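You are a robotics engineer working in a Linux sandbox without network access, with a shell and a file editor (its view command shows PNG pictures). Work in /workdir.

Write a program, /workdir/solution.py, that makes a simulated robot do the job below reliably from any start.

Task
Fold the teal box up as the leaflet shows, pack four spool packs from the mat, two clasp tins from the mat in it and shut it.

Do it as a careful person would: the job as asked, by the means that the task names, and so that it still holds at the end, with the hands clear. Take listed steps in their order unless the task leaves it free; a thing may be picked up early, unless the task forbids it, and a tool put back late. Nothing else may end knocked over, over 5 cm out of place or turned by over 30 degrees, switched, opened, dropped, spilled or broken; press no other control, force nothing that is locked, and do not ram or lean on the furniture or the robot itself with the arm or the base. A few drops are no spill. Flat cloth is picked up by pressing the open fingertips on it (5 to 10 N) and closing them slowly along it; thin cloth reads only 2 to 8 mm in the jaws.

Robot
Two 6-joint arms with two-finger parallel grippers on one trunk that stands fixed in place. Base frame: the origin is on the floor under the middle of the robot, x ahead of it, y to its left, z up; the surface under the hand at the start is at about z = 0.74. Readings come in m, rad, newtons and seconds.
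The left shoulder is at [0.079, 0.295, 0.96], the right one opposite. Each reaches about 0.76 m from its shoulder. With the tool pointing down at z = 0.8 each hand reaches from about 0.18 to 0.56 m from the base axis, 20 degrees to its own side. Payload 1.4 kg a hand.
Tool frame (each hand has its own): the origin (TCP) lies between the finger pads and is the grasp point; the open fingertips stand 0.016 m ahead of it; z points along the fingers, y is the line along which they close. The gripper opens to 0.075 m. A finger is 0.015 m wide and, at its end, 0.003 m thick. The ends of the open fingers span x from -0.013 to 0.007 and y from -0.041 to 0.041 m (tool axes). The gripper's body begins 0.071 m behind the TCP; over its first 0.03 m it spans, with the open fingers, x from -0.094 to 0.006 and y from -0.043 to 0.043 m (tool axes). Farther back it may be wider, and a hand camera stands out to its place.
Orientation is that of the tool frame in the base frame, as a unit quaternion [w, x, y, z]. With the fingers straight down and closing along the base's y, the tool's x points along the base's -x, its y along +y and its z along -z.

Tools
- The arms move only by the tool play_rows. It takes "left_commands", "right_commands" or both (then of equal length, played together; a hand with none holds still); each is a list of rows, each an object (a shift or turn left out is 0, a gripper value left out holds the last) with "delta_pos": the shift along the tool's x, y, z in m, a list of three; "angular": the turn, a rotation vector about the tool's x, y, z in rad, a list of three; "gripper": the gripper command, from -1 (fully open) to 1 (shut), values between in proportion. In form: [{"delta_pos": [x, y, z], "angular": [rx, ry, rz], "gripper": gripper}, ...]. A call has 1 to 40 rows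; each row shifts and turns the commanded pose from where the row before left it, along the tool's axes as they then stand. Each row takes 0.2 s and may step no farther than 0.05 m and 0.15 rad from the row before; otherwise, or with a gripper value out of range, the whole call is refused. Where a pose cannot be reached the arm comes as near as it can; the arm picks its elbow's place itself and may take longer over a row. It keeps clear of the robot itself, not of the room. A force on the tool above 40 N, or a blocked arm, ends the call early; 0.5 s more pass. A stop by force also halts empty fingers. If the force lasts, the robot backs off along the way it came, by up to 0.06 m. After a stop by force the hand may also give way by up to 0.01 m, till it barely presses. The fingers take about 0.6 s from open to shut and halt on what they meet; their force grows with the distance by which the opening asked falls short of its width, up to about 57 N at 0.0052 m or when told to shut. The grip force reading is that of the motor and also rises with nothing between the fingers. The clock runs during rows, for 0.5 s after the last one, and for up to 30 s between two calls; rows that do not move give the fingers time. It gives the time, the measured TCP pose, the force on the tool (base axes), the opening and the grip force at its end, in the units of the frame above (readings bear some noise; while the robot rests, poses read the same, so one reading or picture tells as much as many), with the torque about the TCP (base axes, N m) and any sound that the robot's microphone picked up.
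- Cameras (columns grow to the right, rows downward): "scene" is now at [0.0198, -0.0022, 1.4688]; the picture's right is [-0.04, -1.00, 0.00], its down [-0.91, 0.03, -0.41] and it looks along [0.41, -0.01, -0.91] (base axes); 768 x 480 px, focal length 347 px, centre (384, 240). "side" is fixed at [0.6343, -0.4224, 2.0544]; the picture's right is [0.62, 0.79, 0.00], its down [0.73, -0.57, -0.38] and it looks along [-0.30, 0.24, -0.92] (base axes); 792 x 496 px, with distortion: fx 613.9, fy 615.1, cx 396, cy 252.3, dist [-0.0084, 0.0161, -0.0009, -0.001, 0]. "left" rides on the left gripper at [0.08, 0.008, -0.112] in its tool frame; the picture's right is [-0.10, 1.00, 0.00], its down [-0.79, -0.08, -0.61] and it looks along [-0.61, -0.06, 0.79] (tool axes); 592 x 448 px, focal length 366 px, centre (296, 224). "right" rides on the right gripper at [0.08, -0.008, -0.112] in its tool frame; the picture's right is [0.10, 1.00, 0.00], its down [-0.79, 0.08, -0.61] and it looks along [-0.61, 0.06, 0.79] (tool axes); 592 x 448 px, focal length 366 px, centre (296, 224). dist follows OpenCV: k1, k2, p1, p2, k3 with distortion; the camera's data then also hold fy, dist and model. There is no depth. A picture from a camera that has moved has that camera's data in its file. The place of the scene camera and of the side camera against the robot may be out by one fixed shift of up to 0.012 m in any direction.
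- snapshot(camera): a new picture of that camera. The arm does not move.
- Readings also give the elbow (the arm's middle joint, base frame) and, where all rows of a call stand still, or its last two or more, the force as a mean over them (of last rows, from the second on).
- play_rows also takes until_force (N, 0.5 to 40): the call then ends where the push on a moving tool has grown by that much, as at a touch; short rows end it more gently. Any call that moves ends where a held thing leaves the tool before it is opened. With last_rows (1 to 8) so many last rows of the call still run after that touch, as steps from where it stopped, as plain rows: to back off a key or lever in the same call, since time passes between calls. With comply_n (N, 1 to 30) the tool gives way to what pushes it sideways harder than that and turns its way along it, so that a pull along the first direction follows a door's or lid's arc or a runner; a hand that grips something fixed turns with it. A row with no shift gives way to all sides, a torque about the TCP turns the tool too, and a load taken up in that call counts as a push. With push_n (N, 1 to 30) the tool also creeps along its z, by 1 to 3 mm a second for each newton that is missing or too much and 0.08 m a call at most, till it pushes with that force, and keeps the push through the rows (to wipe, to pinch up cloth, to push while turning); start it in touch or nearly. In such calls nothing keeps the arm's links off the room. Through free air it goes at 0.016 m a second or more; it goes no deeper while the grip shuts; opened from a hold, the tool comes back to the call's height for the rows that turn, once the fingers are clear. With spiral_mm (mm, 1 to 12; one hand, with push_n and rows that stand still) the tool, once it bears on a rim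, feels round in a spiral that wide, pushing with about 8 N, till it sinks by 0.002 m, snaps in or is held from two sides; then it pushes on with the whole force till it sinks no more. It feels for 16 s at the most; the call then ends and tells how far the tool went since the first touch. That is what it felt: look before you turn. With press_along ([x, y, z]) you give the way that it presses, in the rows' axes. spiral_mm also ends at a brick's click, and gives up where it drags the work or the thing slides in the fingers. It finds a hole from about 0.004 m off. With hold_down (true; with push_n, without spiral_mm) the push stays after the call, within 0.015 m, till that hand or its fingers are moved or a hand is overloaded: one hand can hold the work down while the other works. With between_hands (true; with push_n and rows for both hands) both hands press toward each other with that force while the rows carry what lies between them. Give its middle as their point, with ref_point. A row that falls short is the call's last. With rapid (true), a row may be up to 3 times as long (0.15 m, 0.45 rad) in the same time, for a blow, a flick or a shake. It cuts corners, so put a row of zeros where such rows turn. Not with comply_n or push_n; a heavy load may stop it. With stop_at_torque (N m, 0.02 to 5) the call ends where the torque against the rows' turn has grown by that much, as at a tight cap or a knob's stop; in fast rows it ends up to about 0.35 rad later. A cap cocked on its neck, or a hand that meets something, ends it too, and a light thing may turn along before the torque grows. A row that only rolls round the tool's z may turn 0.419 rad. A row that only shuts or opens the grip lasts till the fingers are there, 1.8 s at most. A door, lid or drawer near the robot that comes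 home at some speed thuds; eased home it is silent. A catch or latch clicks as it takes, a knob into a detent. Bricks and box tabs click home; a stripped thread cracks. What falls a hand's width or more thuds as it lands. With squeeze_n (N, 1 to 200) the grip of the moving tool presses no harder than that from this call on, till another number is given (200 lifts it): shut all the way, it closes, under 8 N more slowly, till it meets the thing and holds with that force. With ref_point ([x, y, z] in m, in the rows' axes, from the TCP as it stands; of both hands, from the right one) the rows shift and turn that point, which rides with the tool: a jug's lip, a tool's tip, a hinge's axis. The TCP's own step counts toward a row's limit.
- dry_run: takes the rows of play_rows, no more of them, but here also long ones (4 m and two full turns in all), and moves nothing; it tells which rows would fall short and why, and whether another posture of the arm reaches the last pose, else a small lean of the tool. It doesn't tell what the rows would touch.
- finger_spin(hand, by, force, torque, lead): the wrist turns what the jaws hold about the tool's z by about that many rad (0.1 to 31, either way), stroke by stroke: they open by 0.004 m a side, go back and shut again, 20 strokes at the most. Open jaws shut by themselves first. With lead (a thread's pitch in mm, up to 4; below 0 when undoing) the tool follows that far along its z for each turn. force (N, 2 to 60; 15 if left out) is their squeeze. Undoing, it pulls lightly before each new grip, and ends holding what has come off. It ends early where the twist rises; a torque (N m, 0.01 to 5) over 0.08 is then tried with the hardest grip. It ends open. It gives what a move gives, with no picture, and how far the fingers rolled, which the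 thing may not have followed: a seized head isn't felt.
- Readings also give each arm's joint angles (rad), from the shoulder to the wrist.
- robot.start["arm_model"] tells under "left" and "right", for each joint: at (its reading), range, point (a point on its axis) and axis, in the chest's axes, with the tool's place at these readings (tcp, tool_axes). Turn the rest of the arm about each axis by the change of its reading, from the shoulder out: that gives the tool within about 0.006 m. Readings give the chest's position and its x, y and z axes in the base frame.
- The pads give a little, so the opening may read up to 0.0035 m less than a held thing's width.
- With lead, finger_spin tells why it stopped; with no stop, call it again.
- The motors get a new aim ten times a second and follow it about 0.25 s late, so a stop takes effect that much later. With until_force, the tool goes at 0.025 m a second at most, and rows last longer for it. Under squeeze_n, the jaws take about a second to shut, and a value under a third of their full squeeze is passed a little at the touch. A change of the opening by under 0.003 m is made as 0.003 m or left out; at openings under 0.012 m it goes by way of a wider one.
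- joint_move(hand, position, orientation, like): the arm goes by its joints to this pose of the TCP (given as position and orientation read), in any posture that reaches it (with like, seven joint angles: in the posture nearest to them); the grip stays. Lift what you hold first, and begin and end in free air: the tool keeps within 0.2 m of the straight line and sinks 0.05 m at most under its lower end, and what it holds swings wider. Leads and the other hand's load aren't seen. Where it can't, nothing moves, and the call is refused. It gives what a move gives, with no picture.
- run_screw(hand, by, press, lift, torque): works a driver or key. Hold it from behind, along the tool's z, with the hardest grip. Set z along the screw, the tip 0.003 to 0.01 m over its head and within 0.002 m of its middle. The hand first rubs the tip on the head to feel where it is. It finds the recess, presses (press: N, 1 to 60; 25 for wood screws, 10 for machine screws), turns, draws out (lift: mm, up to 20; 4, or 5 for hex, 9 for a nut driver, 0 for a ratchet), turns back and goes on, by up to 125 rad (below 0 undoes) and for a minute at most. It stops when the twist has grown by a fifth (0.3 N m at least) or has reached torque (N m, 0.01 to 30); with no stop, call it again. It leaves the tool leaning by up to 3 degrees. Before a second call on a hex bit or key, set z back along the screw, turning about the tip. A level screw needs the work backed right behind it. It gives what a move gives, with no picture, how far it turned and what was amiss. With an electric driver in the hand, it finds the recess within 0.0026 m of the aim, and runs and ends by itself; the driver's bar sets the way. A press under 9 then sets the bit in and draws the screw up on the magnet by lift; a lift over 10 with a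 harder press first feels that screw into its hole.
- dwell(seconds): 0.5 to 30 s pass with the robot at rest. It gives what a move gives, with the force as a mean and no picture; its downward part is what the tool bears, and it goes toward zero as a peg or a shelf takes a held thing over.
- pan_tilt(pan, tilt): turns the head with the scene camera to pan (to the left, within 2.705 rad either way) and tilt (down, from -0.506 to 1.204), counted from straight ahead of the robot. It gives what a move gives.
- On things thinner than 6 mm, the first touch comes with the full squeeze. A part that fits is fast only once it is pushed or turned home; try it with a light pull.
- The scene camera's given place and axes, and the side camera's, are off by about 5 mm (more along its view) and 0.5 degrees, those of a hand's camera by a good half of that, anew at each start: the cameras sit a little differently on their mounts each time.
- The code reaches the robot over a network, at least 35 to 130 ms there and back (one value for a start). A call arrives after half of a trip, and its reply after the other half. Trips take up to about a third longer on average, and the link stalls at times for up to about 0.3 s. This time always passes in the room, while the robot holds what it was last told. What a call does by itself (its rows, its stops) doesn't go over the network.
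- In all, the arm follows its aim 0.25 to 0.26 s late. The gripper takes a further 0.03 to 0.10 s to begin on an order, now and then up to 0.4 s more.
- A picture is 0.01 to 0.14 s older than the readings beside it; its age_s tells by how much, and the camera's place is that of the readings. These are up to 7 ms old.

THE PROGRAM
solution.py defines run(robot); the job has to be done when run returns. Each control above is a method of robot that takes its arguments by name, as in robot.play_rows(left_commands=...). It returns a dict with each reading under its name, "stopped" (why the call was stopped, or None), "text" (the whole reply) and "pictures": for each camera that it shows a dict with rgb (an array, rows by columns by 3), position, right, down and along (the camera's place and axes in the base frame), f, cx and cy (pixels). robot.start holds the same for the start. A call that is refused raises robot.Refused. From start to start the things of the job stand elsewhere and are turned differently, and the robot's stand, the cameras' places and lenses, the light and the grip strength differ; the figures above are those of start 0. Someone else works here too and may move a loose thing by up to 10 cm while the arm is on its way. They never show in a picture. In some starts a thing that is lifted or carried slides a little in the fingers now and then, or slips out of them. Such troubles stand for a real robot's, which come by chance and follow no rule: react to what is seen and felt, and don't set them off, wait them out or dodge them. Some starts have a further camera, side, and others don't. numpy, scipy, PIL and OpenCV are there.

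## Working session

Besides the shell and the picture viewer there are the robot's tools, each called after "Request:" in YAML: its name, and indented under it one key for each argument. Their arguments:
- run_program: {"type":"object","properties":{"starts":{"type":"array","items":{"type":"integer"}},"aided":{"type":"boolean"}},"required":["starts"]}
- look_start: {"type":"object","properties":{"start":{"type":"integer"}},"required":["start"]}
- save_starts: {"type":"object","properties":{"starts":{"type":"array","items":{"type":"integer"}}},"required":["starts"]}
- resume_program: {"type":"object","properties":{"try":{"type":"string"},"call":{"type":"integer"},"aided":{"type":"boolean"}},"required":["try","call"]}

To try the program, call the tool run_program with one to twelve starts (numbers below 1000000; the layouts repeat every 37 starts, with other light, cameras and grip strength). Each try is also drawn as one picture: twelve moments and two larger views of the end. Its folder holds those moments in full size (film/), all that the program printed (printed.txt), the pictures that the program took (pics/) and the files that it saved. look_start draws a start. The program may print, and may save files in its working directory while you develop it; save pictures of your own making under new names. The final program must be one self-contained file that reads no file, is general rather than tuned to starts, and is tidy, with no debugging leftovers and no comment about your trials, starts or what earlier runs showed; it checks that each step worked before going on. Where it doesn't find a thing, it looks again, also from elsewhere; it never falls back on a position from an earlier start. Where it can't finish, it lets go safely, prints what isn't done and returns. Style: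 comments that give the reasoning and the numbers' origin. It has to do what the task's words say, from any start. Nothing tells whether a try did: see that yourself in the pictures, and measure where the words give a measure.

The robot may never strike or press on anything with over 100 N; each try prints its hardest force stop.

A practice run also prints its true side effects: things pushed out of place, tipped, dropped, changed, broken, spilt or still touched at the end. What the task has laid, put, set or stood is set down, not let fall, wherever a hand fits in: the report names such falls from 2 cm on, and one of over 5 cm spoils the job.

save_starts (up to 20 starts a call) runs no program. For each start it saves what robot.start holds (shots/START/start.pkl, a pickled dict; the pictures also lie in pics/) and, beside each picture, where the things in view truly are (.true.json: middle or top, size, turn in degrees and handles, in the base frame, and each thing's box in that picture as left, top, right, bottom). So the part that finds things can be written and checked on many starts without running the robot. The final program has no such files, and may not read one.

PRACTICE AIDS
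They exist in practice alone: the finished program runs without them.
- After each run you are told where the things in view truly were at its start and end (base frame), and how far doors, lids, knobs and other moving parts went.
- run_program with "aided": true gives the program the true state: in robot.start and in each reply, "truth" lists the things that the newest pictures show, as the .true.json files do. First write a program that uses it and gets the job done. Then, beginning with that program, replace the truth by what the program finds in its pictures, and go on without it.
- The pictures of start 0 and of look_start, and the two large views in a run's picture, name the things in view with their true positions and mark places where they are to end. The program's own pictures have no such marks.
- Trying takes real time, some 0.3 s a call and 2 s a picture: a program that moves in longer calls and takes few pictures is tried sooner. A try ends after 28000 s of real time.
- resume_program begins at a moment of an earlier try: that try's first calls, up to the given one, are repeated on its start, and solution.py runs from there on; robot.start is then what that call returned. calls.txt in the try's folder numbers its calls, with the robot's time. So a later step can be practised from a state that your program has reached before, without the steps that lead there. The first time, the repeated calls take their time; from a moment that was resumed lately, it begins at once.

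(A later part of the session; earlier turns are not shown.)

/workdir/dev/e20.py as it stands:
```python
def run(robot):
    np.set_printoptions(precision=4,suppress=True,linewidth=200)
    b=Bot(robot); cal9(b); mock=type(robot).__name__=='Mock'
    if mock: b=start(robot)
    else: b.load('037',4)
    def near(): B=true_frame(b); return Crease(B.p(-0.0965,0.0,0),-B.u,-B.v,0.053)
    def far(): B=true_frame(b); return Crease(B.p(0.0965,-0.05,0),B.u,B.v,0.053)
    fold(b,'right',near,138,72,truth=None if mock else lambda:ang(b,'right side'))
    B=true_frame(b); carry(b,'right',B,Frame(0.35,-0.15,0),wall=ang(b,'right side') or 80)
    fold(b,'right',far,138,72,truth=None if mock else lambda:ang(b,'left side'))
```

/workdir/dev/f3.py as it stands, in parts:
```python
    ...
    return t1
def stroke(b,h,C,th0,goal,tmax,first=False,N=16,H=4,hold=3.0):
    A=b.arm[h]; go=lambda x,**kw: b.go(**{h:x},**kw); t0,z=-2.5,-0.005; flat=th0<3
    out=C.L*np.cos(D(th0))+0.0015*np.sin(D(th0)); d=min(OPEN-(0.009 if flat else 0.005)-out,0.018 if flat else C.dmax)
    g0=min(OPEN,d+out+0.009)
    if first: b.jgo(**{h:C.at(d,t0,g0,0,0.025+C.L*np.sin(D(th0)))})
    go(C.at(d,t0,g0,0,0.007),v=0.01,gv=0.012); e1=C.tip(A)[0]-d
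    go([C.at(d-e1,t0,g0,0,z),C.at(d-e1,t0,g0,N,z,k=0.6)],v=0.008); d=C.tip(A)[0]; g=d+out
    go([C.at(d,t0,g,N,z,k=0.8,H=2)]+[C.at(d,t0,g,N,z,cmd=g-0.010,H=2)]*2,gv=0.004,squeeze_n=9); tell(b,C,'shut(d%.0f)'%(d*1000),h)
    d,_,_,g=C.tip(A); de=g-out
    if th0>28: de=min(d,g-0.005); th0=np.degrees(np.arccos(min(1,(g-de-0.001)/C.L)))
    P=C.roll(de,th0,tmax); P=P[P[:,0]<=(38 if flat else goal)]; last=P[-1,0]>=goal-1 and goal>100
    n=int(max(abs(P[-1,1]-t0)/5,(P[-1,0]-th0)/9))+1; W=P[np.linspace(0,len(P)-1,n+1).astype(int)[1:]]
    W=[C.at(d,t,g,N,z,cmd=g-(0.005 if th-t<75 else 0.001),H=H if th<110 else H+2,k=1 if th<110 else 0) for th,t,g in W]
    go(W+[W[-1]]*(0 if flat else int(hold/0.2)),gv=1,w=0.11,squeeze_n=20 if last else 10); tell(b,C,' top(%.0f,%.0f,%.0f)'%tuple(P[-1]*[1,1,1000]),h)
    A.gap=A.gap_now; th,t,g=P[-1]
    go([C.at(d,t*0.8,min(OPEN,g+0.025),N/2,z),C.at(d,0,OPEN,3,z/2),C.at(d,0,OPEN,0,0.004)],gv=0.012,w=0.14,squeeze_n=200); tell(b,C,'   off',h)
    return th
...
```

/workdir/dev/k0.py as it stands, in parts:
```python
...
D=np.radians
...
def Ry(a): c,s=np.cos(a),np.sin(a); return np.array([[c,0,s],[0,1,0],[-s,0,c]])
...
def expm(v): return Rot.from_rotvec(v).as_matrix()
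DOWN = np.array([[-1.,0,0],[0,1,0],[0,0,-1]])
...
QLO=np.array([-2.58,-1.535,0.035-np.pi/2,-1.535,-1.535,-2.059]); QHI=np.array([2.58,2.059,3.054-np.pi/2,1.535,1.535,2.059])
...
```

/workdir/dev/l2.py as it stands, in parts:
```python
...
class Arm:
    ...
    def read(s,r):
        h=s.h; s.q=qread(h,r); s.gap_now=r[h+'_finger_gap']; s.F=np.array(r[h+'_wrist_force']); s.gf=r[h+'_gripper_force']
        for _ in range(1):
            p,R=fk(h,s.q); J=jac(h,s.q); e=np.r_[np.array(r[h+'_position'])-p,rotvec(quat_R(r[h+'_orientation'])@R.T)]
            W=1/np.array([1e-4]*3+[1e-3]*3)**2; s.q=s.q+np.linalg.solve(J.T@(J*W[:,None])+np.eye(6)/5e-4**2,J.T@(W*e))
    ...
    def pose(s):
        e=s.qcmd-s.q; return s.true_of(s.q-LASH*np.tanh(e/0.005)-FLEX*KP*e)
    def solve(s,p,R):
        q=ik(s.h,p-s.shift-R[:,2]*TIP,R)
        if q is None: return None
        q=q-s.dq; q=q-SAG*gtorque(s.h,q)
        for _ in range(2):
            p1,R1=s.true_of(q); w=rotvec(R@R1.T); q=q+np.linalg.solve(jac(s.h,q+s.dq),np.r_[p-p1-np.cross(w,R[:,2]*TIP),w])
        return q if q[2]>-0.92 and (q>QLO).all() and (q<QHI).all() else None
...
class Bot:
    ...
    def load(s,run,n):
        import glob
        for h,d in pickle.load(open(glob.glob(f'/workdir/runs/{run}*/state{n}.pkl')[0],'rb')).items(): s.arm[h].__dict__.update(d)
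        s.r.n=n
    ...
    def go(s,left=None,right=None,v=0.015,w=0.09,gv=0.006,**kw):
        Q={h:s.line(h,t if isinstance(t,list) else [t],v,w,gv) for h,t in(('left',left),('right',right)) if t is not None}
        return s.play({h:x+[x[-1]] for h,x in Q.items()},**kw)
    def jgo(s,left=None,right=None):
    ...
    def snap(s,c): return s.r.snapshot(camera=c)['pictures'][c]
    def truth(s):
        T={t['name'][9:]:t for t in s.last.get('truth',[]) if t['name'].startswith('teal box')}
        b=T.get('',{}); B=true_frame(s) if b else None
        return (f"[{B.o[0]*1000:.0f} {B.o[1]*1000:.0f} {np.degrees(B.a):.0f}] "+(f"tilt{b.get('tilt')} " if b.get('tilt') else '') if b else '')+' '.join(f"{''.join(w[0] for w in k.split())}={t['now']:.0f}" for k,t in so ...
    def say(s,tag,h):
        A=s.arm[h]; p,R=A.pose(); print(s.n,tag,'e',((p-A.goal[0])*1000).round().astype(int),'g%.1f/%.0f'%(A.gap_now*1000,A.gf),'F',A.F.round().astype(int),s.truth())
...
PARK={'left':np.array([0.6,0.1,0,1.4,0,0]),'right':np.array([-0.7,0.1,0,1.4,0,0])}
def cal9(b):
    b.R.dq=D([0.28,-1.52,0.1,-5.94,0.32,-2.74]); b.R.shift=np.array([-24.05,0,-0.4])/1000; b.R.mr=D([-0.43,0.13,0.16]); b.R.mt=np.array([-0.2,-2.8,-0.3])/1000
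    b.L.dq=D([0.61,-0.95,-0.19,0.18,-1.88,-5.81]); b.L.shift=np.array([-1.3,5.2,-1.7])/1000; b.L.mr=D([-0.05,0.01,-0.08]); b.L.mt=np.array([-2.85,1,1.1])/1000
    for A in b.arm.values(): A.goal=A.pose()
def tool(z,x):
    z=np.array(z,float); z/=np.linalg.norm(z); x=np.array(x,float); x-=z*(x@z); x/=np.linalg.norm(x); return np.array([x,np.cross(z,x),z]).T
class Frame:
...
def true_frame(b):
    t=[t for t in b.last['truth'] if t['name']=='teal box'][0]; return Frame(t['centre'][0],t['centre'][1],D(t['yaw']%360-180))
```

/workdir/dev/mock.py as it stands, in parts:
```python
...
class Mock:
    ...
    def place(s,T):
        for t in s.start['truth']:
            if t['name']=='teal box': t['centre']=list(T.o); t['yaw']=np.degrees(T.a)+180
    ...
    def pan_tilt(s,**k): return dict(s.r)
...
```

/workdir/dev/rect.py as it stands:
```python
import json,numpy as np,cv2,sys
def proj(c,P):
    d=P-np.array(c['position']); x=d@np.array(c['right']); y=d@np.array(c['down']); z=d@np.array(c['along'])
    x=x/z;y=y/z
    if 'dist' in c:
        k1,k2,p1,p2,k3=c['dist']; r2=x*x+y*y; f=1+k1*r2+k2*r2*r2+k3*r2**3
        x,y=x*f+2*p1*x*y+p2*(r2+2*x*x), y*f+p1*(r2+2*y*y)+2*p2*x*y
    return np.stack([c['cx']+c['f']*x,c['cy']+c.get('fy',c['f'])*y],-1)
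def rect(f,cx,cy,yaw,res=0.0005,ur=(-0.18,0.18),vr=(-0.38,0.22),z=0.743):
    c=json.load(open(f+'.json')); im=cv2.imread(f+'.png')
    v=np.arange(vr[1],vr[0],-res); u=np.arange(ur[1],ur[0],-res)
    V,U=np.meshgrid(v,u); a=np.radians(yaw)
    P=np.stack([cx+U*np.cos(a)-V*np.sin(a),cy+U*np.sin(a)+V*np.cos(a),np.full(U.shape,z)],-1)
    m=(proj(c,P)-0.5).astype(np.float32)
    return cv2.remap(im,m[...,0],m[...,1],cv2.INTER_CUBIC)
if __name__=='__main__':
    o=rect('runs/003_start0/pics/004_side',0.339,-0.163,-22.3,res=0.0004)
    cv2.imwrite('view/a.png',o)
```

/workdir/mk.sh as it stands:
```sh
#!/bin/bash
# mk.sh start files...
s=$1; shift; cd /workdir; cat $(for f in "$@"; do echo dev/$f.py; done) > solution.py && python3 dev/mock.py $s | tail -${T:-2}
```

```bash
cd /workdir; python3 - <<'E'
import json,glob,numpy as np
for n in range(37):
    th={}
    for f in glob.glob(f'shots/{n}/pics/*.true.json'):
        for t in json.load(open(f))['things']: th.setdefault(t['name'],t)
    b=th['teal box']; m=th.get('mat'); 
    o=[k for k in th if not k.startswith('teal box') and k not in('mat','spool pack','clasp tin')]
    print(n,np.round(b['centre'][:2],3),round(b['yaw']%360-180),'| mat',np.round(m['centre'][:2],3),round(m['yaw']+90),'|',[(k,np.round(th[k].get('centre',th[k].get('top'))[:2],2).tolist()) for k in o], 'side' if glob.glob(f'shots/{n}/pics/*side*') else '')
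E
cat dev/t8.py; cat dev/m0.py
```

```text
0 [ 0.339 -0.163] -22 | mat [0.352 0.16 ] -9 | [] side
import sys; sys.path.insert(0,'dev')
from rect import *
import os
ims=[]
for n in [int(a) for a in sys.argv[1:]]:
    f=f'shots/{n}/pics/000_scene'
    o=rect(f,0,0,0,res=0.003,ur=(0.05,0.95),vr=(-0.9,0.6),z=0.74)
    for x in (0.2,0.3,0.4,0.5,0.6,0.7): cv2.line(o,(0,int((0.95-x)/0.003)),(500,int((0.95-x)/0.003)),(0,0,255) if x==0.4 else (255,160,0),1)
    for y in (0.3,0,-0.3,-0.6): cv2.line(o,(int((0.6-y)/0.003),0),(int((0.6-y)/0.003),300),(255,160,0),1)
    cv2.putText(o,str(n),(5,25),0,0.8,(0,0,255),2); ims.append(o)
cv2.imwrite('view/a.png',np.vstack([np.hstack(ims[i:i+3]) for i in range(0,len(ims),3)]))
exec(open('/workdir/dev/k0.py').read())
np.set_printoptions(precision=4,suppress=True,linewidth=200)
HALF=np.array([(0.0355,0.1973),(0.038,0.2002),(0.069,0.2002),(0.071,0.1973),(0.0906,0.1973),(0.0935,0.1463),(0.0935,0.1400),(0.098,0.1400),(0.098,0.092),(0.0965,0.0845),(0.0995,0.0845),(0.0995,0.1424),(0.1375,0.1424),(0.1475,0.124),(0.1475,0.0835),(0.1495,0.0835),
 (0.1495,-0.0835),(0.1475,-0.0835),(0.1475,-0.124),(0.1375,-0.1424),(0.0995,-0.1424),(0.0995,-0.0845),(0.0965,-0.0845),(0.0965,-0.14),(0.093,-0.14),(0.093,-0.146),(0.101,-0.1474),(0.110,-0.153),(0.1194,-0.164),(0.1367,-0.1946),(0.1367,-0.2778),(0.093,-0.295),(0.093,-0.303),(0.0876,-0.303),(0.0757,-0.3473)])
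OUT=np.vstack([HALF,HALF[::-1]*[-1,1]])
SLOTS=[np.array([(s*0.035,0.0772),(s*0.0715,0.0772),(s*0.0715,0.082),(s*0.035,0.082)])[::-s] for s in (1,-1)]
def cam_R(c): return np.array([c['right'],c['down'],c['along']]).T
def project(c,P,R=None,t=None):
    R=cam_R(c) if R is None else R; t=c['position'] if t is None else t
    X=(P-t)@R; z=np.maximum(X[...,2],1e-3); return np.stack([c['cx']-0.5+c['f']*X[...,0]/z,c['cy']-0.5+c['f']*X[...,1]/z],-1)
def tealness(rgb):
    a=rgb.astype(np.float32); return (a[...,1]+a[...,2])/2-a[...,0]
def toworld(uv,pose,z=0.743):
    c,s=np.cos(pose[2]),np.sin(pose[2]); return np.c_[pose[0]+c*uv[:,0]-s*uv[:,1],pose[1]+s*uv[:,0]+c*uv[:,1],np.full(len(uv),z)]
def samples(polys,step=0.004):
    P=[];N=[];I=[]
    for k,poly in enumerate(polys):
        for i in range(len(poly)):
            a,b=poly[i],poly[(i+1)%len(poly)]; L=np.linalg.norm(b-a); n=int(L/step)
            for j in range(n):
                P.append(a+(b-a)*(j+.5)/n); d=(b-a)/L; N.append([-d[1],d[0]]); I.append((k,i))
    return np.array(P),np.array(N),np.array(I)
def search(T,V,px,nrm,rng,thr=8):
    s=np.arange(-rng-3,rng+3.01,0.5); X=px[:,None]+nrm[:,None]*s[None,:,None]; X=X.astype(np.float32)
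    t=cv2.remap(T,X[...,0],X[...,1],cv2.INTER_LINEAR,borderValue=np.nan); v=cv2.remap(V,X[...,0],X[...,1],cv2.INTER_LINEAR)
    g=np.nan_to_num(t[:,4:-8]-t[:,8:-4],nan=0); g=np.where(v[:,12:]>0,g,0); ss=s[6:-6]
    k=np.argmax(g*np.exp(-(ss/rng)**2*0.5),1).clip(1,len(ss)-2); i=np.arange(len(k)); a,b,c=g[i,k-1],g[i,k],g[i,k+1]
    off=ss[k]+0.5*np.clip(0.5*(a-c)/np.minimum(a-2*b+c,-1e-6),-1,1)
    return off,b>thr
def fitcam(c,pose,P2,N2,R=None,t=None,ranges=(40,40,25,15,8,4,3,3)):
    T=cv2.GaussianBlur(tealness(c['rgb']),(0,0),0.7); V=((c['rgb'][...,0]>95)|(T>15)).astype(np.float32)
    R=cam_R(c) if R is None else R; u,_,vt=np.linalg.svd(R); R=u@vt; t=c['position'].copy() if t is None else t
    P=toworld(P2,pose); Pn=toworld(P2+N2*1e-4,pose); Pt=toworld(P2+N2[:,::-1]*[1,-1]*1e-4,pose); x=np.zeros(6); R0,t0=R,t
    for rg in ranges:
        px=project(c,P,R,t); tn=project(c,Pt,R,t)-px; n=tn[:,::-1]*[1,-1]; n/=np.linalg.norm(n,axis=1)[:,None]; n*=np.sign(((project(c,Pn,R,t)-px)*n).sum(1))[:,None]
        off,ok=search(T,V,px.clip(-1000,2000),n,rg); ok&=((P-t)@R)[:,2]>0.02
        tg=px+n*off[:,None]
        for it in range(5):
            f=lambda x:((project(c,P,R0@expm(x[:3]),t0+x[3:])-tg)*n).sum(1)
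            r=f(x); J=np.array([(f(x+np.eye(6)[i]*1e-5)-r)/1e-5 for i in range(6)]).T
            sg=max(0.5,rg/4); w=ok/(1+(r/sg)**2)/sg**2*0.2; L=np.diag(1/np.array([.06]*3+[.015]*3)**2)
            Hh=J.T@(J*w[:,None])+L; x=x-np.linalg.solve(Hh,J.T@(w*r)+L@x)
        R,t=R0@expm(x[:3]),t0+x[3:]
    r=f(x); return R,t,r,ok,np.linalg.inv(Hh),tgTraceback (most recent call last):
  File "<stdin>", line 8, in <module>
TypeError: 'NoneType' object is not subscriptable
```

```bash
cd /workdir; python3 - <<'E'
import json,glob,numpy as np
for n in range(37):
    th={}
    for f in glob.glob(f'shots/{n}/pics/*.true.json'):
        for t in json.load(open(f))['things']: th.setdefault(t['name'],t)
    b=th['teal box']; m=th.get('mat'); 
    print(n,np.round(b['centre'][:2],3),round(b['yaw']%360-180),(np.round(m['centre'][:2],3),round(m['yaw']+90)) if m else None, 's' if glob.glob(f'shots/{n}/pics/*side*') else '',end=' || ' if n%2==0 else '\n')
E
python3 dev/t8.py 7 13 16 26 27 29 34 9 0
```

```text
0 [ 0.339 -0.163] -22 (array([0.352, 0.16 ]), -9) s || 1 [ 0.434 -0.23 ] 1 None s
2 [ 0.476 -0.126] 10 (array([0.507, 0.207]), -10) s || 3 [ 0.349 -0.203] 14 None s
4 [ 0.399 -0.215] 10 (array([0.413, 0.157]), -4) s || 5 [ 0.398 -0.197] 24 (array([0.385, 0.142]), -13) s
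6 [ 0.43  -0.085] -23 (array([0.413, 0.268]), 8) s || 7 [ 0.479 -0.304] -6 None s
8 [ 0.472 -0.091] -12 None s || 9 [ 0.397 -0.143] 7 (array([0.457, 0.218]), -1) s
10 [ 0.405 -0.212] 7 None s || 11 [ 0.385 -0.275] -2 (array([0.356, 0.029]), 5) s
12 [ 0.422 -0.184] -21 (array([0.467, 0.138]), 190) s || 13 [ 0.489 -0.252] -21 (array([0.53 , 0.118]), 168) s
14 [ 0.458 -0.199] -6 (array([0.49 , 0.147]), -2) s || 15 [ 0.406 -0.151] 1 None s
16 [ 0.532 -0.23 ] -25 (array([0.512, 0.138]), -2) s || 17 [ 0.483 -0.115] -13 (array([0.526, 0.206]), 0) s
18 [ 0.496 -0.102] -17 None s || 19 [ 0.486 -0.226] -3 None s
20 [ 0.482 -0.147] 17 (array([0.518, 0.211]), 190) s || 21 [ 0.433 -0.264] -9 None s
22 [ 0.485 -0.14 ] 3 None s || 23 [ 0.429 -0.212] -30 (array([0.456, 0.107]), -19) s
24 [ 0.329 -0.153] 15 (array([0.373, 0.153]), 178) s || 25 [ 0.427 -0.149] -23 (array([0.399, 0.228]), 6) s
26 [ 0.488 -0.292] 13 (array([0.568, 0.059]), 8) s || 27 [ 0.532 -0.216] -25 None s
28 [ 0.41  -0.137] -11 None s || 29 [ 0.528 -0.12 ] -12 None s
30 [ 0.466 -0.22 ] 10 None s || 31 [ 0.335 -0.193] -26 (array([0.361, 0.152]), -7) s
32 [ 0.362 -0.269] -1 (array([0.4  , 0.115]), 0) s || 33 [ 0.388 -0.264] 7 None s
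34 [ 0.506 -0.214] -20 None s || 35 [ 0.442 -0.265] -25 None s
36 [ 0.367 -0.198] 5 (array([0.369, 0.181]), -2) s || 
```

View /workdir/view/a.png

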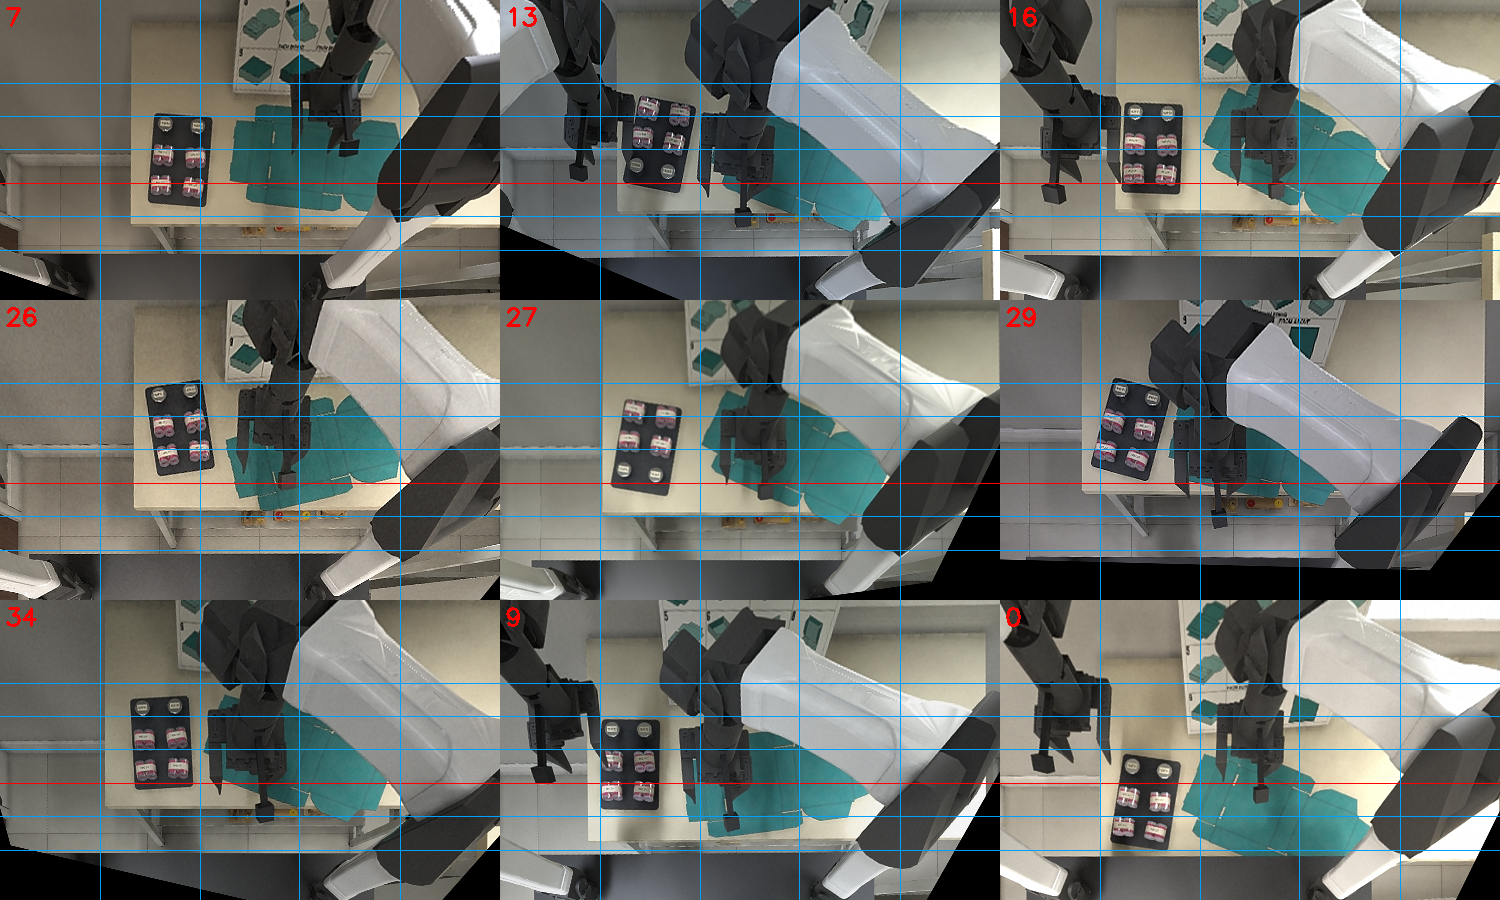

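```bash
cd /workdir; sed -i 's/first=False,N=16,H=4/first=False,N=12,H=4/' dev/f3.py; sed -i "s/b.load('037',4)/b.load('040',25)/" dev/e20.py; ./mk.sh 9 k0 l2 f3 e20
```

```text
46    off d22 z7 t-0.0 g78.0/0 Fz0 [350 -150 0] 
calls 45
```

Request:
resume_program:
  try: "040_start9"
  call: 25
  aided: true

```text
start 9: the program crashed; ended at 176 s after 42 calls; force stops 0; side effects: none; picture: runs/041_start9/film.png
truly, at the start (base frame, m): teal box middle [0.397, -0.143, 0.741], turned -173.0 degrees; spool pack middle [0.456, 0.171, 0.759], turned -85.0 degrees; teal box inside top [0.397, -0.145, 0.743], turned -173.0 degrees; spool pack middle [0.368, 0.173, 0.759], turned -96.0 degrees; spool pack middle [0.371, 0.267, 0.759], turned -87.0 degrees; spool pack middle [0.459, 0.265, 0.759], turned -93.0 degrees; clasp tin middle [0.544, 0.169, 0.756], turned -91.0 degrees; clasp tin middle [0.547, 0.263, 0.756], turned -91.0 degrees; teal box right front ear middle [0.262, -0.046, 0.741], turned to -0.0 degrees (shut 90.0, open 0.0); teal box wall top middle [0.38, -0.001, 0.741], turned to -0.0 degrees (shut 90.0, open 0.0); teal box front wall middle [0.384, -0.03, 0.741], turned to -0.0 degrees (shut 90.0, open 0.0); teal box inner wall middle [0.377, 0.028, 0.741], turned to -0.0 degrees (shut 90.0, open 0.0); teal box right side middle [0.275, -0.157, 0.741], turned to 0.0 degrees (shut 90.0, open 0.0); mat middle [0.457, 0.218, 0.742], turned -91.0 degrees; teal box right back ear middle [0.288, -0.269, 0.741], turned to 0.0 degrees (shut 90.0, open 0.0); teal box left front ear middle [0.506, -0.017, 0.741], turned to -0.0 degrees (shut 90.0, open 0.0)
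truly, at the end (base frame, m): teal box middle [0.347, -0.153, 0.742], turned 179.0 degrees; spool pack middle [0.456, 0.171, 0.759], turned -85.0 degrees; teal box inside top [0.347, -0.155, 0.743], turned 179.0 degrees; spool pack middle [0.368, 0.173, 0.759], turned -96.0 degrees; spool pack middle [0.371, 0.267, 0.759], turned -87.0 degrees; spool pack middle [0.459, 0.265, 0.759], turned -93.0 degrees; clasp tin middle [0.544, 0.169, 0.756], turned -91.0 degrees; clasp tin middle [0.547, 0.263, 0.756], turned -91.0 degrees; teal box right side middle [0.239, -0.151, 0.766], turned to 64.5 degrees (shut 90.0, open 0.0); teal box right front ear middle [0.241, -0.038, 0.765], turned to -0.0 degrees (shut 90.0, open 0.0); teal box right back ear middle [0.237, -0.263, 0.766], turned to 0.1 degrees (shut 90.0, open 0.0); teal box front wall middle [0.349, -0.04, 0.742], turned to 0.7 degrees (shut 90.0, open 0.0); teal box back wall middle [0.344, -0.266, 0.742], turned to -0.1 degrees (shut 90.0, open 0.0); teal box wall top middle [0.349, -0.01, 0.742], turned to -0.0 degrees (shut 90.0, open 0.0); teal box inner wall middle [0.35, 0.02, 0.743], turned to 0.0 degrees (shut 90.0, open 0.0); teal box right lid wing middle [0.23, -0.375, 0.742], turned to 0.2 degrees (shut 90.0, open 0.0)
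truly, parts that move: teal box right front ear turns from 90 (shut) to 0 (open) degrees: -0 at the start, -0 to -0 on the way, -0 at the end; teal box wall top turns from 90 (shut) to 0 (open) degrees: -0 at the start, -0.1 to -0 on the way, -0 at the end; teal box front wall turns from 90 (shut) to 0 (open) degrees: -0 at the start, -0 to 0.8 on the way, 0.7 at the end; teal box inner wall turns from 90 (shut) to 0 (open) degrees: -0 at the start, -0 to -0 on the way, 0 at the end; teal box right side turns from 90 (shut) to 0 (open) degrees: 0 at the start, 0 to 118.4 on the way, 64.5 at the end; teal box right back ear turns from 90 (shut) to 0 (open) degrees: 0 at the start, 0 to 0.1 on the way, 0.1 at the end; teal box left front ear turns from 90 (shut) to 0 (open) degrees: -0 at the start, -0 to -0 on the way, -0 at the end; teal box right lid wing turns from 90 (shut) to 0 (open) degrees: 0 at the start, 0 to 0.2 on the way, 0.2 at the end
tmax 32
29 shut(d30) d23 z3 t-2.4 g63.1/2 Fz14 [388 -143 7] rs=41
30  top(138,32,17) d28 z4 t30.2 g15.3/1 Fz9 [404 -142 6] rs=118
31    off d24 z9 t0.1 g78.0/0 Fz-4 [399 -143 6] rs=65
34 shut(d48) d44 z3 t-2.3 g62.8/3 Fz16 [396 -143 6] rs=70
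35  top(138,1,44) d50 z2 t0.6 g44.1/6 Fz15 [409 -141 6] rs=90
36    off d48 z9 t-1.1 g78.0/0 Fz-4 [421 -139 5] rs=65
39 shut(d45) d41 z3 t-2.2 g59.1/5 Fz18 [416 -139 5] rs=73
40  top(137,2,40) d48 z2 t0.2 g40.0/3 Fz14 [433 -136 5] rs=90
41    off d42 z8 t-1.0 g77.6/0 Fz-4 [444 -135 4] rs=65
44 shut(d47) d41 z3 t-2.1 g59.8/2 Fz16 [441 -135 4] rs=71
45  top(138,2,41) d49 z2 t0.4 g40.8/7 Fz14 [457 -131 4] rs=90
46    off d46 z9 t-1.3 g78.0/0 Fz-4 [467 -130 3] rs=65
49 shut(d47) d41 z3 t-2.1 g60.2/2 Fz15 [465 -130 3] rs=70
50  top(137,2,40) d47 z3 t0.9 g40.4/3 Fz14 [478 -129 3] rs=90
51    off d43 z7 t-0.7 g78.0/0 Fz-4 [486 -128 2] rs=65
54 shut(d48) d43 z3 t-2.1 g62.6/4 Fz15 [482 -128 2] rs=71
55  top(138,2,42) d49 z3 t0.8 g41.5/6 Fz14 [498 -125 1] rs=91
56    off d44 z5 t-0.2 g77.8/0 Fz-4 [507 -124 1] rs=65
59 shut(d47) d41 z3 t-2.1 g62.0/4 Fz17 [502 -124 1] rs=71
60  top(137,3,39) d41 z3 t2.8 g43.5/15 Fz16 [509 -123 1] rs=95
61    off d41 z3 t0.0 g77.8/0 Fz-4 [509 -123 1] rs=65
66 carried e [11  4  9] g40.3/0 F [ 4  0 -4] [347 -153 -1] rs=64
tmax 40
   ! 67 stopped in row 2 (right hand): the arm was blocked (hand on the robot's body); the command
Traceback (most recent call last):
  File "solution.py", line 246, in run
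    fold(b,'right',far,138,72,truth=None if mock else lambda:ang(b,'left side'))
    ~~~~^^^^^^^^^^^^^^^^^^^^^^^^^^^^^^^^^^^^^^^^^^^^^^^^^^^^^^^^^^^^^^^^^^^^^^^^
  File "solution.py", line 225, in fold
    top=stroke(b,h,mk(),th0,goal,tmax,first=k==0); th0=truth() if truth else 0.6*top if top>38 else 6
  File "solution.py", line 208, in stroke
    if first: b.jgo(**{h:C.at(d,t0,g0,0,0.025+C.L*np.sin(D(th0)))})
              ~~~~~^^^^^^^^^^^^^^^^^^^^^^^^^^^^^^^^^^^^^^^^^^^^^^^^
  File "solution.py", line 140, in jgo
    return s.play(Q)
           ~~~~~~^^^
  File "solution.py", line 115, in play
    raise RuntimeError('stopped')
RuntimeError: stopped
```

```bash
cd /workdir
cat > dev/f4.py <<'E'
def ang(b,name): return ([t['now'] for t in b.last['truth'] if t['name']=='teal box '+name]+[0])[0]
OPEN=0.078
class Crease:
    def __init__(s,o,e,x,L,lean=0,dmax=0.055):
        s.dmax=dmax
        s.o,s.e,s.L=np.array(o),np.array(e),L; s.a=np.cross(e,UP); s.R0=tool(-UP,x); s.sy=np.sign(s.R0[:,1]@e); s.R0=s.R0@Ry(D(lean))
    def at(s,d,t,g,N=0,dz=0,cmd=None,k=1,H=0):
        """inner tip d inside the hinge, tilt t (deg), true gap g"""
        R=expm(s.a*D(t))@s.R0; half=R[:,1]*s.sy*g/2; F=-UP*N-s.e*H
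        return (s.o-s.e*d+UP*(0.003+dz+0.002*max(0,np.sin(D(t))))+half,R,max(0,(g if cmd is None else cmd)-0.003),np.r_[F,np.cross(-half*k,F)])
    def tip(s,A):
        p,R=A.pose(); g=A.gap_now+0.003; q=p-R[:,1]*s.sy*g/2-s.o
        return -q@s.e,q[2],np.degrees(np.arctan2(R[:,1]@UP*s.sy,R[:,1]@s.e*s.sy)),g
    def roll(s,d,th0,t0,tmax):
        """(angle, tilt, gap) along which the outer pad carries the panel without sliding"""
        def rel(th): a=D(th); return s.L*np.cos(a)+0.0015*np.sin(a)+d,s.L*np.sin(a)-0.0015*np.cos(a)-0.0015
        x,z=rel(th0); over=max(0,z*np.cos(D(t0))-x*np.sin(D(t0))); out=[]
        for th in np.arange(th0,186,1.):
            x,z=rel(th); t=np.degrees(np.arctan2(z,x)-np.arcsin(min(1,over/np.hypot(x,z))))
            if t>tmax and th-tmax<62 and over<0.029: break
            t=min(tmax,max(t,th-75,out[-1][1] if out else -9)); g=x*np.cos(D(t))+z*np.sin(D(t))
            if th-t>90:
                r=d*np.sin(D(t))/np.sin(D(th-t)); g=d*np.cos(D(t))+r*np.cos(D(th-t))+0.0015
                if (r<0.02 and th-t>94) or r>s.L-0.005: break
            out.append((th,t,g))
        return np.array(out)
def tell(b,C,tag,h):
    A=b.arm[h]; d,z,t,g=C.tip(A); print(b.n,tag,'d%.0f z%.0f t%.1f g%.1f/%.0f F%.0f'%(d*1000,z*1000,t,g*1000,A.gf,np.linalg.norm(A.F)),b.truth())
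def most(A,C,t1):
    while t1>0 and any(A.solve(*C.at(d,t1+2,g)[:2]) is None for d in(0.005,0.045) for g in(0.02,0.06)): t1-=2
    return t1
def stroke(b,h,C,th0,goal,tmax,first=False,N=13,H=4,hold=3.0):
    A=b.arm[h]; go=lambda x,**kw: b.go(**{h:x},**kw); z=-0.005; flat=th0<3; t0=-2.5 if th0<10 else 1; k0=0.6 if th0<10 else 1
    out=C.L*np.cos(D(th0))+0.0015*np.sin(D(th0)); d=min(OPEN-(0.009 if flat else 0.006)-out,0.018 if flat else C.dmax)
    g0=min(OPEN,d+out+0.009)
    if first: b.jgo(**{h:C.at(d,t0,g0,0,0.025+C.L*np.sin(D(th0)))})
    go(C.at(d,t0,g0,0,0.007),v=0.01,gv=0.012); e1=C.tip(A)[0]-d
    go([C.at(d-e1,t0,g0,0,z),C.at(d-e1,t0,g0,N,z,k=k0)],v=0.008); d=C.tip(A)[0]; g=d+out
    go([C.at(d,t0,g,N,z,k=max(k0,0.8),H=2)]+[C.at(d,t0,g,N,z,cmd=g-0.008,H=2)]*2,gv=0.004,squeeze_n=9); tell(b,C,'shut(d%.0f)'%(d*1000),h)
    d,_,_,g=C.tip(A); de=g-out
    if th0>28: de=min(d,g-0.005); th0=np.degrees(np.arccos(min(1,(g-de-0.001)/C.L)))
    P=C.roll(de,th0,t0,tmax); P=P[P[:,0]<=(38 if flat else goal)]
    n=int(max(abs(P[-1,1]-t0)/5,(P[-1,0]-th0)/9))+1; W=P[np.linspace(0,len(P)-1,n+1).astype(int)[1:]]
    W=[C.at(d,t,g,N,z,cmd=g-(0.005 if th-t<75 else 0.002),H=H,k=1 if th<110 else 0.3) for th,t,g in W]
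    go(W+[W[-1]]*(0 if flat else int(hold/0.2)),gv=1,w=0.11,squeeze_n=12 if P[-1,0]>100 else 10); tell(b,C,' top(%.0f,%.0f,%.0f)'%tuple(P[-1]*[1,1,1000]),h)
    A.gap=A.gap_now; th,t,g=P[-1]
    go([C.at(d,t*0.8,min(OPEN,g+0.025),N/2,z),C.at(d,2,OPEN,2,z/2),C.at(d,2,OPEN,0,0.004)],gv=0.012,w=0.14,squeeze_n=200); tell(b,C,'   off',h)
    return th
def fold(b,h,mk,goal,want,tcap=40,truth=None):
    A=b.arm[h]; tmax=most(A,mk(),tcap); print('tmax',tmax); th0=truth() if truth else 0
    if th0>=want: return
    for k in range(7):
        if th0>=want: break
        top=stroke(b,h,mk(),th0,goal,tmax,first=k==0); th0=truth() if truth else 0.6*top if top>38 else 6
    p,R=A.goal; b.go(**{h:(p+UP*0.07,R)},v=0.025)
def start(robot):
    b=Bot(robot); cal9(b); b.jgo(left=PARK['left'],right=PARK['right']); b.r.pan_tilt(pan=-0.2,tilt=1.152); b.snap('scene'); b.jgo(right=PARK['right']); return b
def carry(b,h,B,T,side=-1,v=0.0,wall=81,xs=-1):
    A=b.arm[h]; off=0.035/np.tan(D(wall))
    def at(F,z,g,o=0): return (F.p((0.0965+o)*side,v,z),tool(-UP,F.v*xs),g)
    b.jgo(**{h:at(B,0.075,0.05,off)}); b.go(**{h:[at(B,0.03,0.05,off),at(B,0.03,0)]},gv=0.012,squeeze_n=25)
    b.go(**{h:at(T,0.03,0)},v=0.012,w=0.05); b.go(**{h:[at(T,0.03,0.045,off/2),at(T,0.08,0.045,off/2)]},gv=0.012,squeeze_n=200); b.say('carried',h)
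    if type(b.r.r).__name__=='Mock': b.r.r.place(T)
class Ear:
    def __init__(s,B,su,sv,flip):
        s.P,s.Q=B.u*su,-B.v*sv; s.o=B.p(0.0965*su,0.083*sv,0.003); s.flip=flip; s.pin=s.o-0.028*s.P+0.026*s.Q
    def at(s,psi,g,N=0,dz=0,cmd=None,t=5):
        e=s.P*np.cos(D(psi))-s.Q*np.sin(D(psi)); a=np.cross(e,UP); R=expm(a*D(t))@tool(-UP,a*s.flip)@Ry(D(-22)); half=(e*np.cos(D(t))+UP*np.sin(D(t)))*g/2; F=-UP*N
        return (s.pin+UP*dz+half,R,max(0,(g if cmd is None else cmd)-0.003),np.r_[F,np.cross(-half,F)])
    def tip(s,A):
        p,R=A.pose(); y=R[:,1]*np.sign(R[:,1]@(s.P*0.42-s.Q*0.9)); return p-y*(A.gap_now+0.003)/2
EARPATH=((30,0.076),(50,0.068),(70,0.056),(90,0.042),(100,0.030))
def ear(b,h,B,su,sv,N=9):
    A=b.arm[h]; go=lambda x,**kw: b.go(**{h:x},**kw); z=-0.004
    def margin(E):
        Q=[A.solve(*E.at(p,g,0,dz)[:2]) for p,g in EARPATH for dz in(0,0.075)]
        return -9 if any(q is None for q in Q) else min(min(q[2]+0.92,(q-QLO).min(),(QHI-q).min()) for q in Q)
    E=max((Ear(B,su,sv,f) for f in(1,-1)),key=margin); print('ear',su,sv,E.flip,margin(E))
    b.jgo(**{h:E.at(30,0.076,0,0.075)}); go(E.at(30,0.076,0,0.008),v=0.012); e=E.tip(A)-E.pin; e[2]=0; pin=E.pin.copy(); E.pin=pin-e
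    go([E.at(30,0.076,0,z),E.at(30,0.076,N,z)],v=0.008); b.say('pinned %s'%((E.tip(A)-pin)*1000).round(),h)
    go([E.at(p,g,N,z) for p,g in EARPATH[1:]],w=0.11,gv=0.008); b.say('swept %s'%((E.tip(A)-pin)*1000).round(),h)
    go([E.at(100,0.012,N,z,cmd=0.004)]*16,gv=0.006,squeeze_n=6); b.say('held %s'%((E.tip(A)-pin)*1000).round(),h)
    A.gap=A.gap_now; go([E.at(100,0.05,N/2,z),E.at(100,0.05,0,0.005),E.at(100,0.05,0,0.08)],gv=0.012,v=0.02,squeeze_n=200); b.say('off',h)
def begin(robot,run,n):
    np.set_printoptions(precision=4,suppress=True,linewidth=200)
    mock=type(robot).__name__=='Mock'
    if mock or not run: return start(robot),mock
    b=Bot(robot); cal9(b); b.load(run,n); return b,mock
E
cat > dev/e22.py <<'E'
def run(robot):
    b,mock=begin(robot,'040',25)
    T=lambda n:None if mock else lambda:ang(b,n)
    def near(): B=true_frame(b); return Crease(B.p(-0.0965,0.0,0),-B.u,-B.v,0.053)
    def far(): B=true_frame(b); return Crease(B.p(0.0965,-0.05,0),B.u,B.v,0.053)
    fold(b,'right',near,136,70,truth=T('right side'))
    B=true_frame(b); carry(b,'right',B,Frame(0.36,-0.15,0),wall=ang(b,'right side') or 80)
    b.jgo(right=PARK['right']); b.snap('scene'); b.jgo(right=PARK['right'])
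    fold(b,'right',far,136,70,truth=T('left side'))
    for su,sv in((1,-1),(1,1),(-1,1),(-1,-1)): ear(b,'right',true_frame(b),su,sv)
E
T=60 ./mk.sh 9 k0 l2 f4 e22 | grep -v '^[0-9]* \(shut\|   off\|swept\|held\|off\)'; python3 - <<'E'
exec(open('/workdir/dev/k0.py').read())
R=DOWN@Ry(D(-22)); print(R[:,2])
E
```

```text
tmax 30
9  top(37,30,59) d10 z0 t29.8 g54.0/0 F1 [397 -143 7] 
14  top(44,29,60) d13 z0 t29.4 g55.5/0 F1 [397 -143 7] 
19  top(64,30,58) d18 z0 t29.8 g52.7/0 F1 [397 -143 7] 
24  top(123,30,23) d25 z-1 t30.1 g21.4/0 F1 [397 -143 7] 
30 carried e [0 0 0] g45.0/0 F [0 0 0] [397 -143 7] 
tmax 40
38  top(38,31,59) d10 z1 t30.7 g53.9/0 F1 [360 -150 0] 
43  top(56,40,59) d12 z1 t39.9 g53.5/0 F1 [360 -150 0] 
48  top(134,40,18) d22 z-0 t40.0 g16.0/0 F1 [360 -150 0] 
ear 1 -1 1 0.8665125054319649
53 pinned [ 0. -1. -4.] e [0 0 0] g73.0/0 F [0 0 0] [360 -150 0] 
ear 1 1 -1 0.40614481952247017
59 pinned [ 0. -1. -4.] e [0 0 0] g73.0/0 F [0 0 0] [360 -150 0] 
ear -1 1 -1 0.7068574489318424
65 pinned [ 1. -1. -4.] e [0 0 0] g73.0/0 F [0 0 0] [360 -150 0] 
ear -1 -1 1 0.4822386342816565
71 pinned [-0.  1. -4.] e [0 0 0] g73.0/0 F [0 0 0] [360 -150 0] 
calls 71
[ 0.37460659  0.         -0.92718385]
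```

Request:
resume_program:
  try: "040_start9"
  call: 25
  aided: true

```text
start 9: the program crashed; ended at 251 s after 78 calls; force stops 0; side effects: order box is still touched; order box right back ear is still touched; picture: runs/042_start9/film.png
truly, at the start (base frame, m): teal box middle [0.397, -0.143, 0.741], turned -173.0 degrees; spool pack middle [0.456, 0.171, 0.759], turned -85.0 degrees; teal box inside top [0.397, -0.145, 0.743], turned -173.0 degrees; spool pack middle [0.368, 0.173, 0.759], turned -96.0 degrees; spool pack middle [0.371, 0.267, 0.759], turned -87.0 degrees; spool pack middle [0.459, 0.265, 0.759], turned -93.0 degrees; clasp tin middle [0.544, 0.169, 0.756], turned -91.0 degrees; clasp tin middle [0.547, 0.263, 0.756], turned -91.0 degrees; teal box right front ear middle [0.262, -0.046, 0.741], turned to -0.0 degrees (shut 90.0, open 0.0); teal box wall top middle [0.38, -0.001, 0.741], turned to -0.0 degrees (shut 90.0, open 0.0); teal box front wall middle [0.384, -0.03, 0.741], turned to -0.0 degrees (shut 90.0, open 0.0); teal box inner wall middle [0.377, 0.028, 0.741], turned to -0.0 degrees (shut 90.0, open 0.0); teal box right side middle [0.275, -0.157, 0.741], turned to 0.0 degrees (shut 90.0, open 0.0); mat middle [0.457, 0.218, 0.742], turned -91.0 degrees; teal box right back ear middle [0.288, -0.269, 0.741], turned to 0.0 degrees (shut 90.0, open 0.0); teal box left front ear middle [0.506, -0.017, 0.741], turned to -0.0 degrees (shut 90.0, open 0.0)
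truly, at the end (base frame, m): teal box middle [0.383, -0.143, 0.741], turned 175.0 degrees; spool pack middle [0.456, 0.171, 0.759], turned -85.0 degrees; teal box inside top [0.383, -0.144, 0.743], turned 175.0 degrees; spool pack middle [0.368, 0.173, 0.759], turned -96.0 degrees; spool pack middle [0.371, 0.267, 0.759], turned -87.0 degrees; spool pack middle [0.459, 0.265, 0.759], turned -93.0 degrees; clasp tin middle [0.544, 0.169, 0.756], turned -91.0 degrees; clasp tin middle [0.547, 0.263, 0.756], turned -91.0 degrees; teal box right back ear middle [0.294, -0.244, 0.767], turned to 30.4 degrees (shut 90.0, open 0.0); teal box right side middle [0.288, -0.135, 0.768], turned to 92.1 degrees (shut 90.0, open 0.0); teal box back wall middle [0.374, -0.256, 0.742], turned to 0.2 degrees (shut 90.0, open 0.0); teal box right lid wing middle [0.252, -0.357, 0.742], turned to 0.2 degrees (shut 90.0, open 0.0); teal box lid middle [0.364, -0.363, 0.742], turned to -0.2 degrees (shut 90.0, open 0.0); teal box right front ear middle [0.323, -0.043, 0.767], turned to 68.8 degrees (shut 90.0, open 0.0); teal box left back ear middle [0.496, -0.265, 0.743], turned to 0.2 degrees (shut 90.0, open 0.0); teal box front wall middle [0.393, -0.03, 0.742], turned to -0.0 degrees (shut 90.0, open 0.0)
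truly, parts that move: teal box right front ear turns from 90 (shut) to 0 (open) degrees: -0 at the start, -1 to 121.8 on the way, 68.8 at the end; teal box wall top turns from 90 (shut) to 0 (open) degrees: -0 at the start, -0 to 0.6 on the way, 0.6 at the end; teal box front wall turns from 90 (shut) to 0 (open) degrees: -0 at the start, -0 to 0.3 on the way, -0 at the end; teal box inner wall turns from 90 (shut) to 0 (open) degrees: -0 at the start, -0 to -0 on the way, -0 at the end; teal box right side turns from 90 (shut) to 0 (open) degrees: 0 at the start, 0 to 134.7 on the way, 92.1 at the end; teal box right back ear turns from 90 (shut) to 0 (open) degrees: 0 at the start, -0.9 to 30.4 on the way, 30.4 at the end; teal box left front ear turns from 90 (shut) to 0 (open) degrees: -0 at the start, -0 to 0.2 on the way, 0.2 at the end; teal box back wall turns from 90 (shut) to 0 (open) degrees: 0 at the start, 0 to 0.2 on the way, 0.2 at the end
 rs=75
78 shut(d19) d16 z3 t-1.6 g71.2/11 F15 [362 -142 0] ls=5 rs=75
79  top(58,39,64) d21 z4 t38.6 g59.3/0 F8 [355 -140 -1] ls=2 rs=75
80    off d15 z10 t2.6 g78.0/0 F3 [371 -138 -1] ls=2
ear 1 -1 1 0.8552013974848949
84 pinned [1. 2. 1.] e [-2  2  5] g75.0/0 F [-5 -1 14] [375 -136 0] ls=2 rs=75
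85 swept [ 7. -9.  2.] e [ 3 -9  6] g27.3/0 F [-6 -5 14] [378 -140 -1] ls=2 rs=75
86 held [  6. -12.   2.] e [ 3 -8  6] g0.0/20 F [-4 -3 14] [378 -143 -1] ls=2 rs=75
87 off e [-1 -5 -3] g47.5/0 F [-2  0 -4] [379 -138 -1] ls=3 rs=75
ear 1 1 -1 0.2999901372062834
90 pinned [-1.  1.  2.] e [-3  1  6] g72.4/0 F [-5  0 15] [379 -138 -1] ls=3 rs=75
91 swept [ 6. 12.  3.] e [ 4 13  8] g27.1/0 F [4 5 9] [380 -136 -1] ls=3 rs=75
92 held [ 5. 14.  3.] e [ 4 11  7] g0.0/20 F [4 3 8] [380 -134 -1] ls=3 rs=75
93 off e [-2  0 -6] g46.9/0 F [ 0 -1 -4] [382 -139 -1] ls=3 rs=75
ear -1 1 -1 0.821603161449807
96 pinned [0. 1. 2.] e [-4  1  7] g72.6/0 F [-8 -4 21] [384 -139 -1] rs=75
97 swept [8. 3. 3.] e [3 3 7] g26.8/1 F [-5 -5 17] [384 -141 -5] rfe=94 rs=85
98 held [8. 4. 3.] e [5 9 8] g20.9/7 F [ 1  6 12] [384 -141 -5] rfe=122 rs=82
99 off e [ 0 -1 -1] g47.3/0 F [ 0  0 -3] [384 -143 -5] rfe=69 rs=74
ear -1 -1 1 0.40709865181639837
102 pinned [-4. -5.  2.] e [ -7 -11   8] g72.8/0 F [-6 -5 23] [384 -143 -5] rfe=69 rs=74
   ! 103 [('right hand out of reach, approached as far as the arm can', "row 8 (row 8: the arm woul
Traceback (most recent call last):
  File "solution.py", line 266, in run
    for su,sv in((1,-1),(1,1),(-1,1),(-1,-1)): ear(b,'right',true_frame(b),su,sv)
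                                               ~~~^^^^^^^^^^^^^^^^^^^^^^^^^^^^^^^
  File "solution.py", line 249, in ear
    go([E.at(p,g,N,z) for p,g in EARPATH[1:]],w=0.11,gv=0.008); b.say('swept %s'%((E.tip(A)-pin)*1000).round(),h)
    ~~^^^^^^^^^^^^^^^^^^^^^^^^^^^^^^^^^^^^^^^^^^^^^^^^^^^^^^^^
  File "solution.py", line 242, in <lambda>
    A=b.arm[h]; go=lambda x,**kw: b.go(**{h:x},**kw); z=-0.004
                                  ~~~~^^^^^^^^^^^^^^
  File "solution.py", line 131, in go
    return s.play({h:x+[x[-1]] for h,x in Q.items()},**kw)
           ~~~~~~^^^^^^^^^^^^^^^^^^^^^^^^^^^^^^^^^^^^^^^^^
  File "solution.py", line 115, in play
    raise RuntimeError('stopped')
RuntimeError: stopped
```

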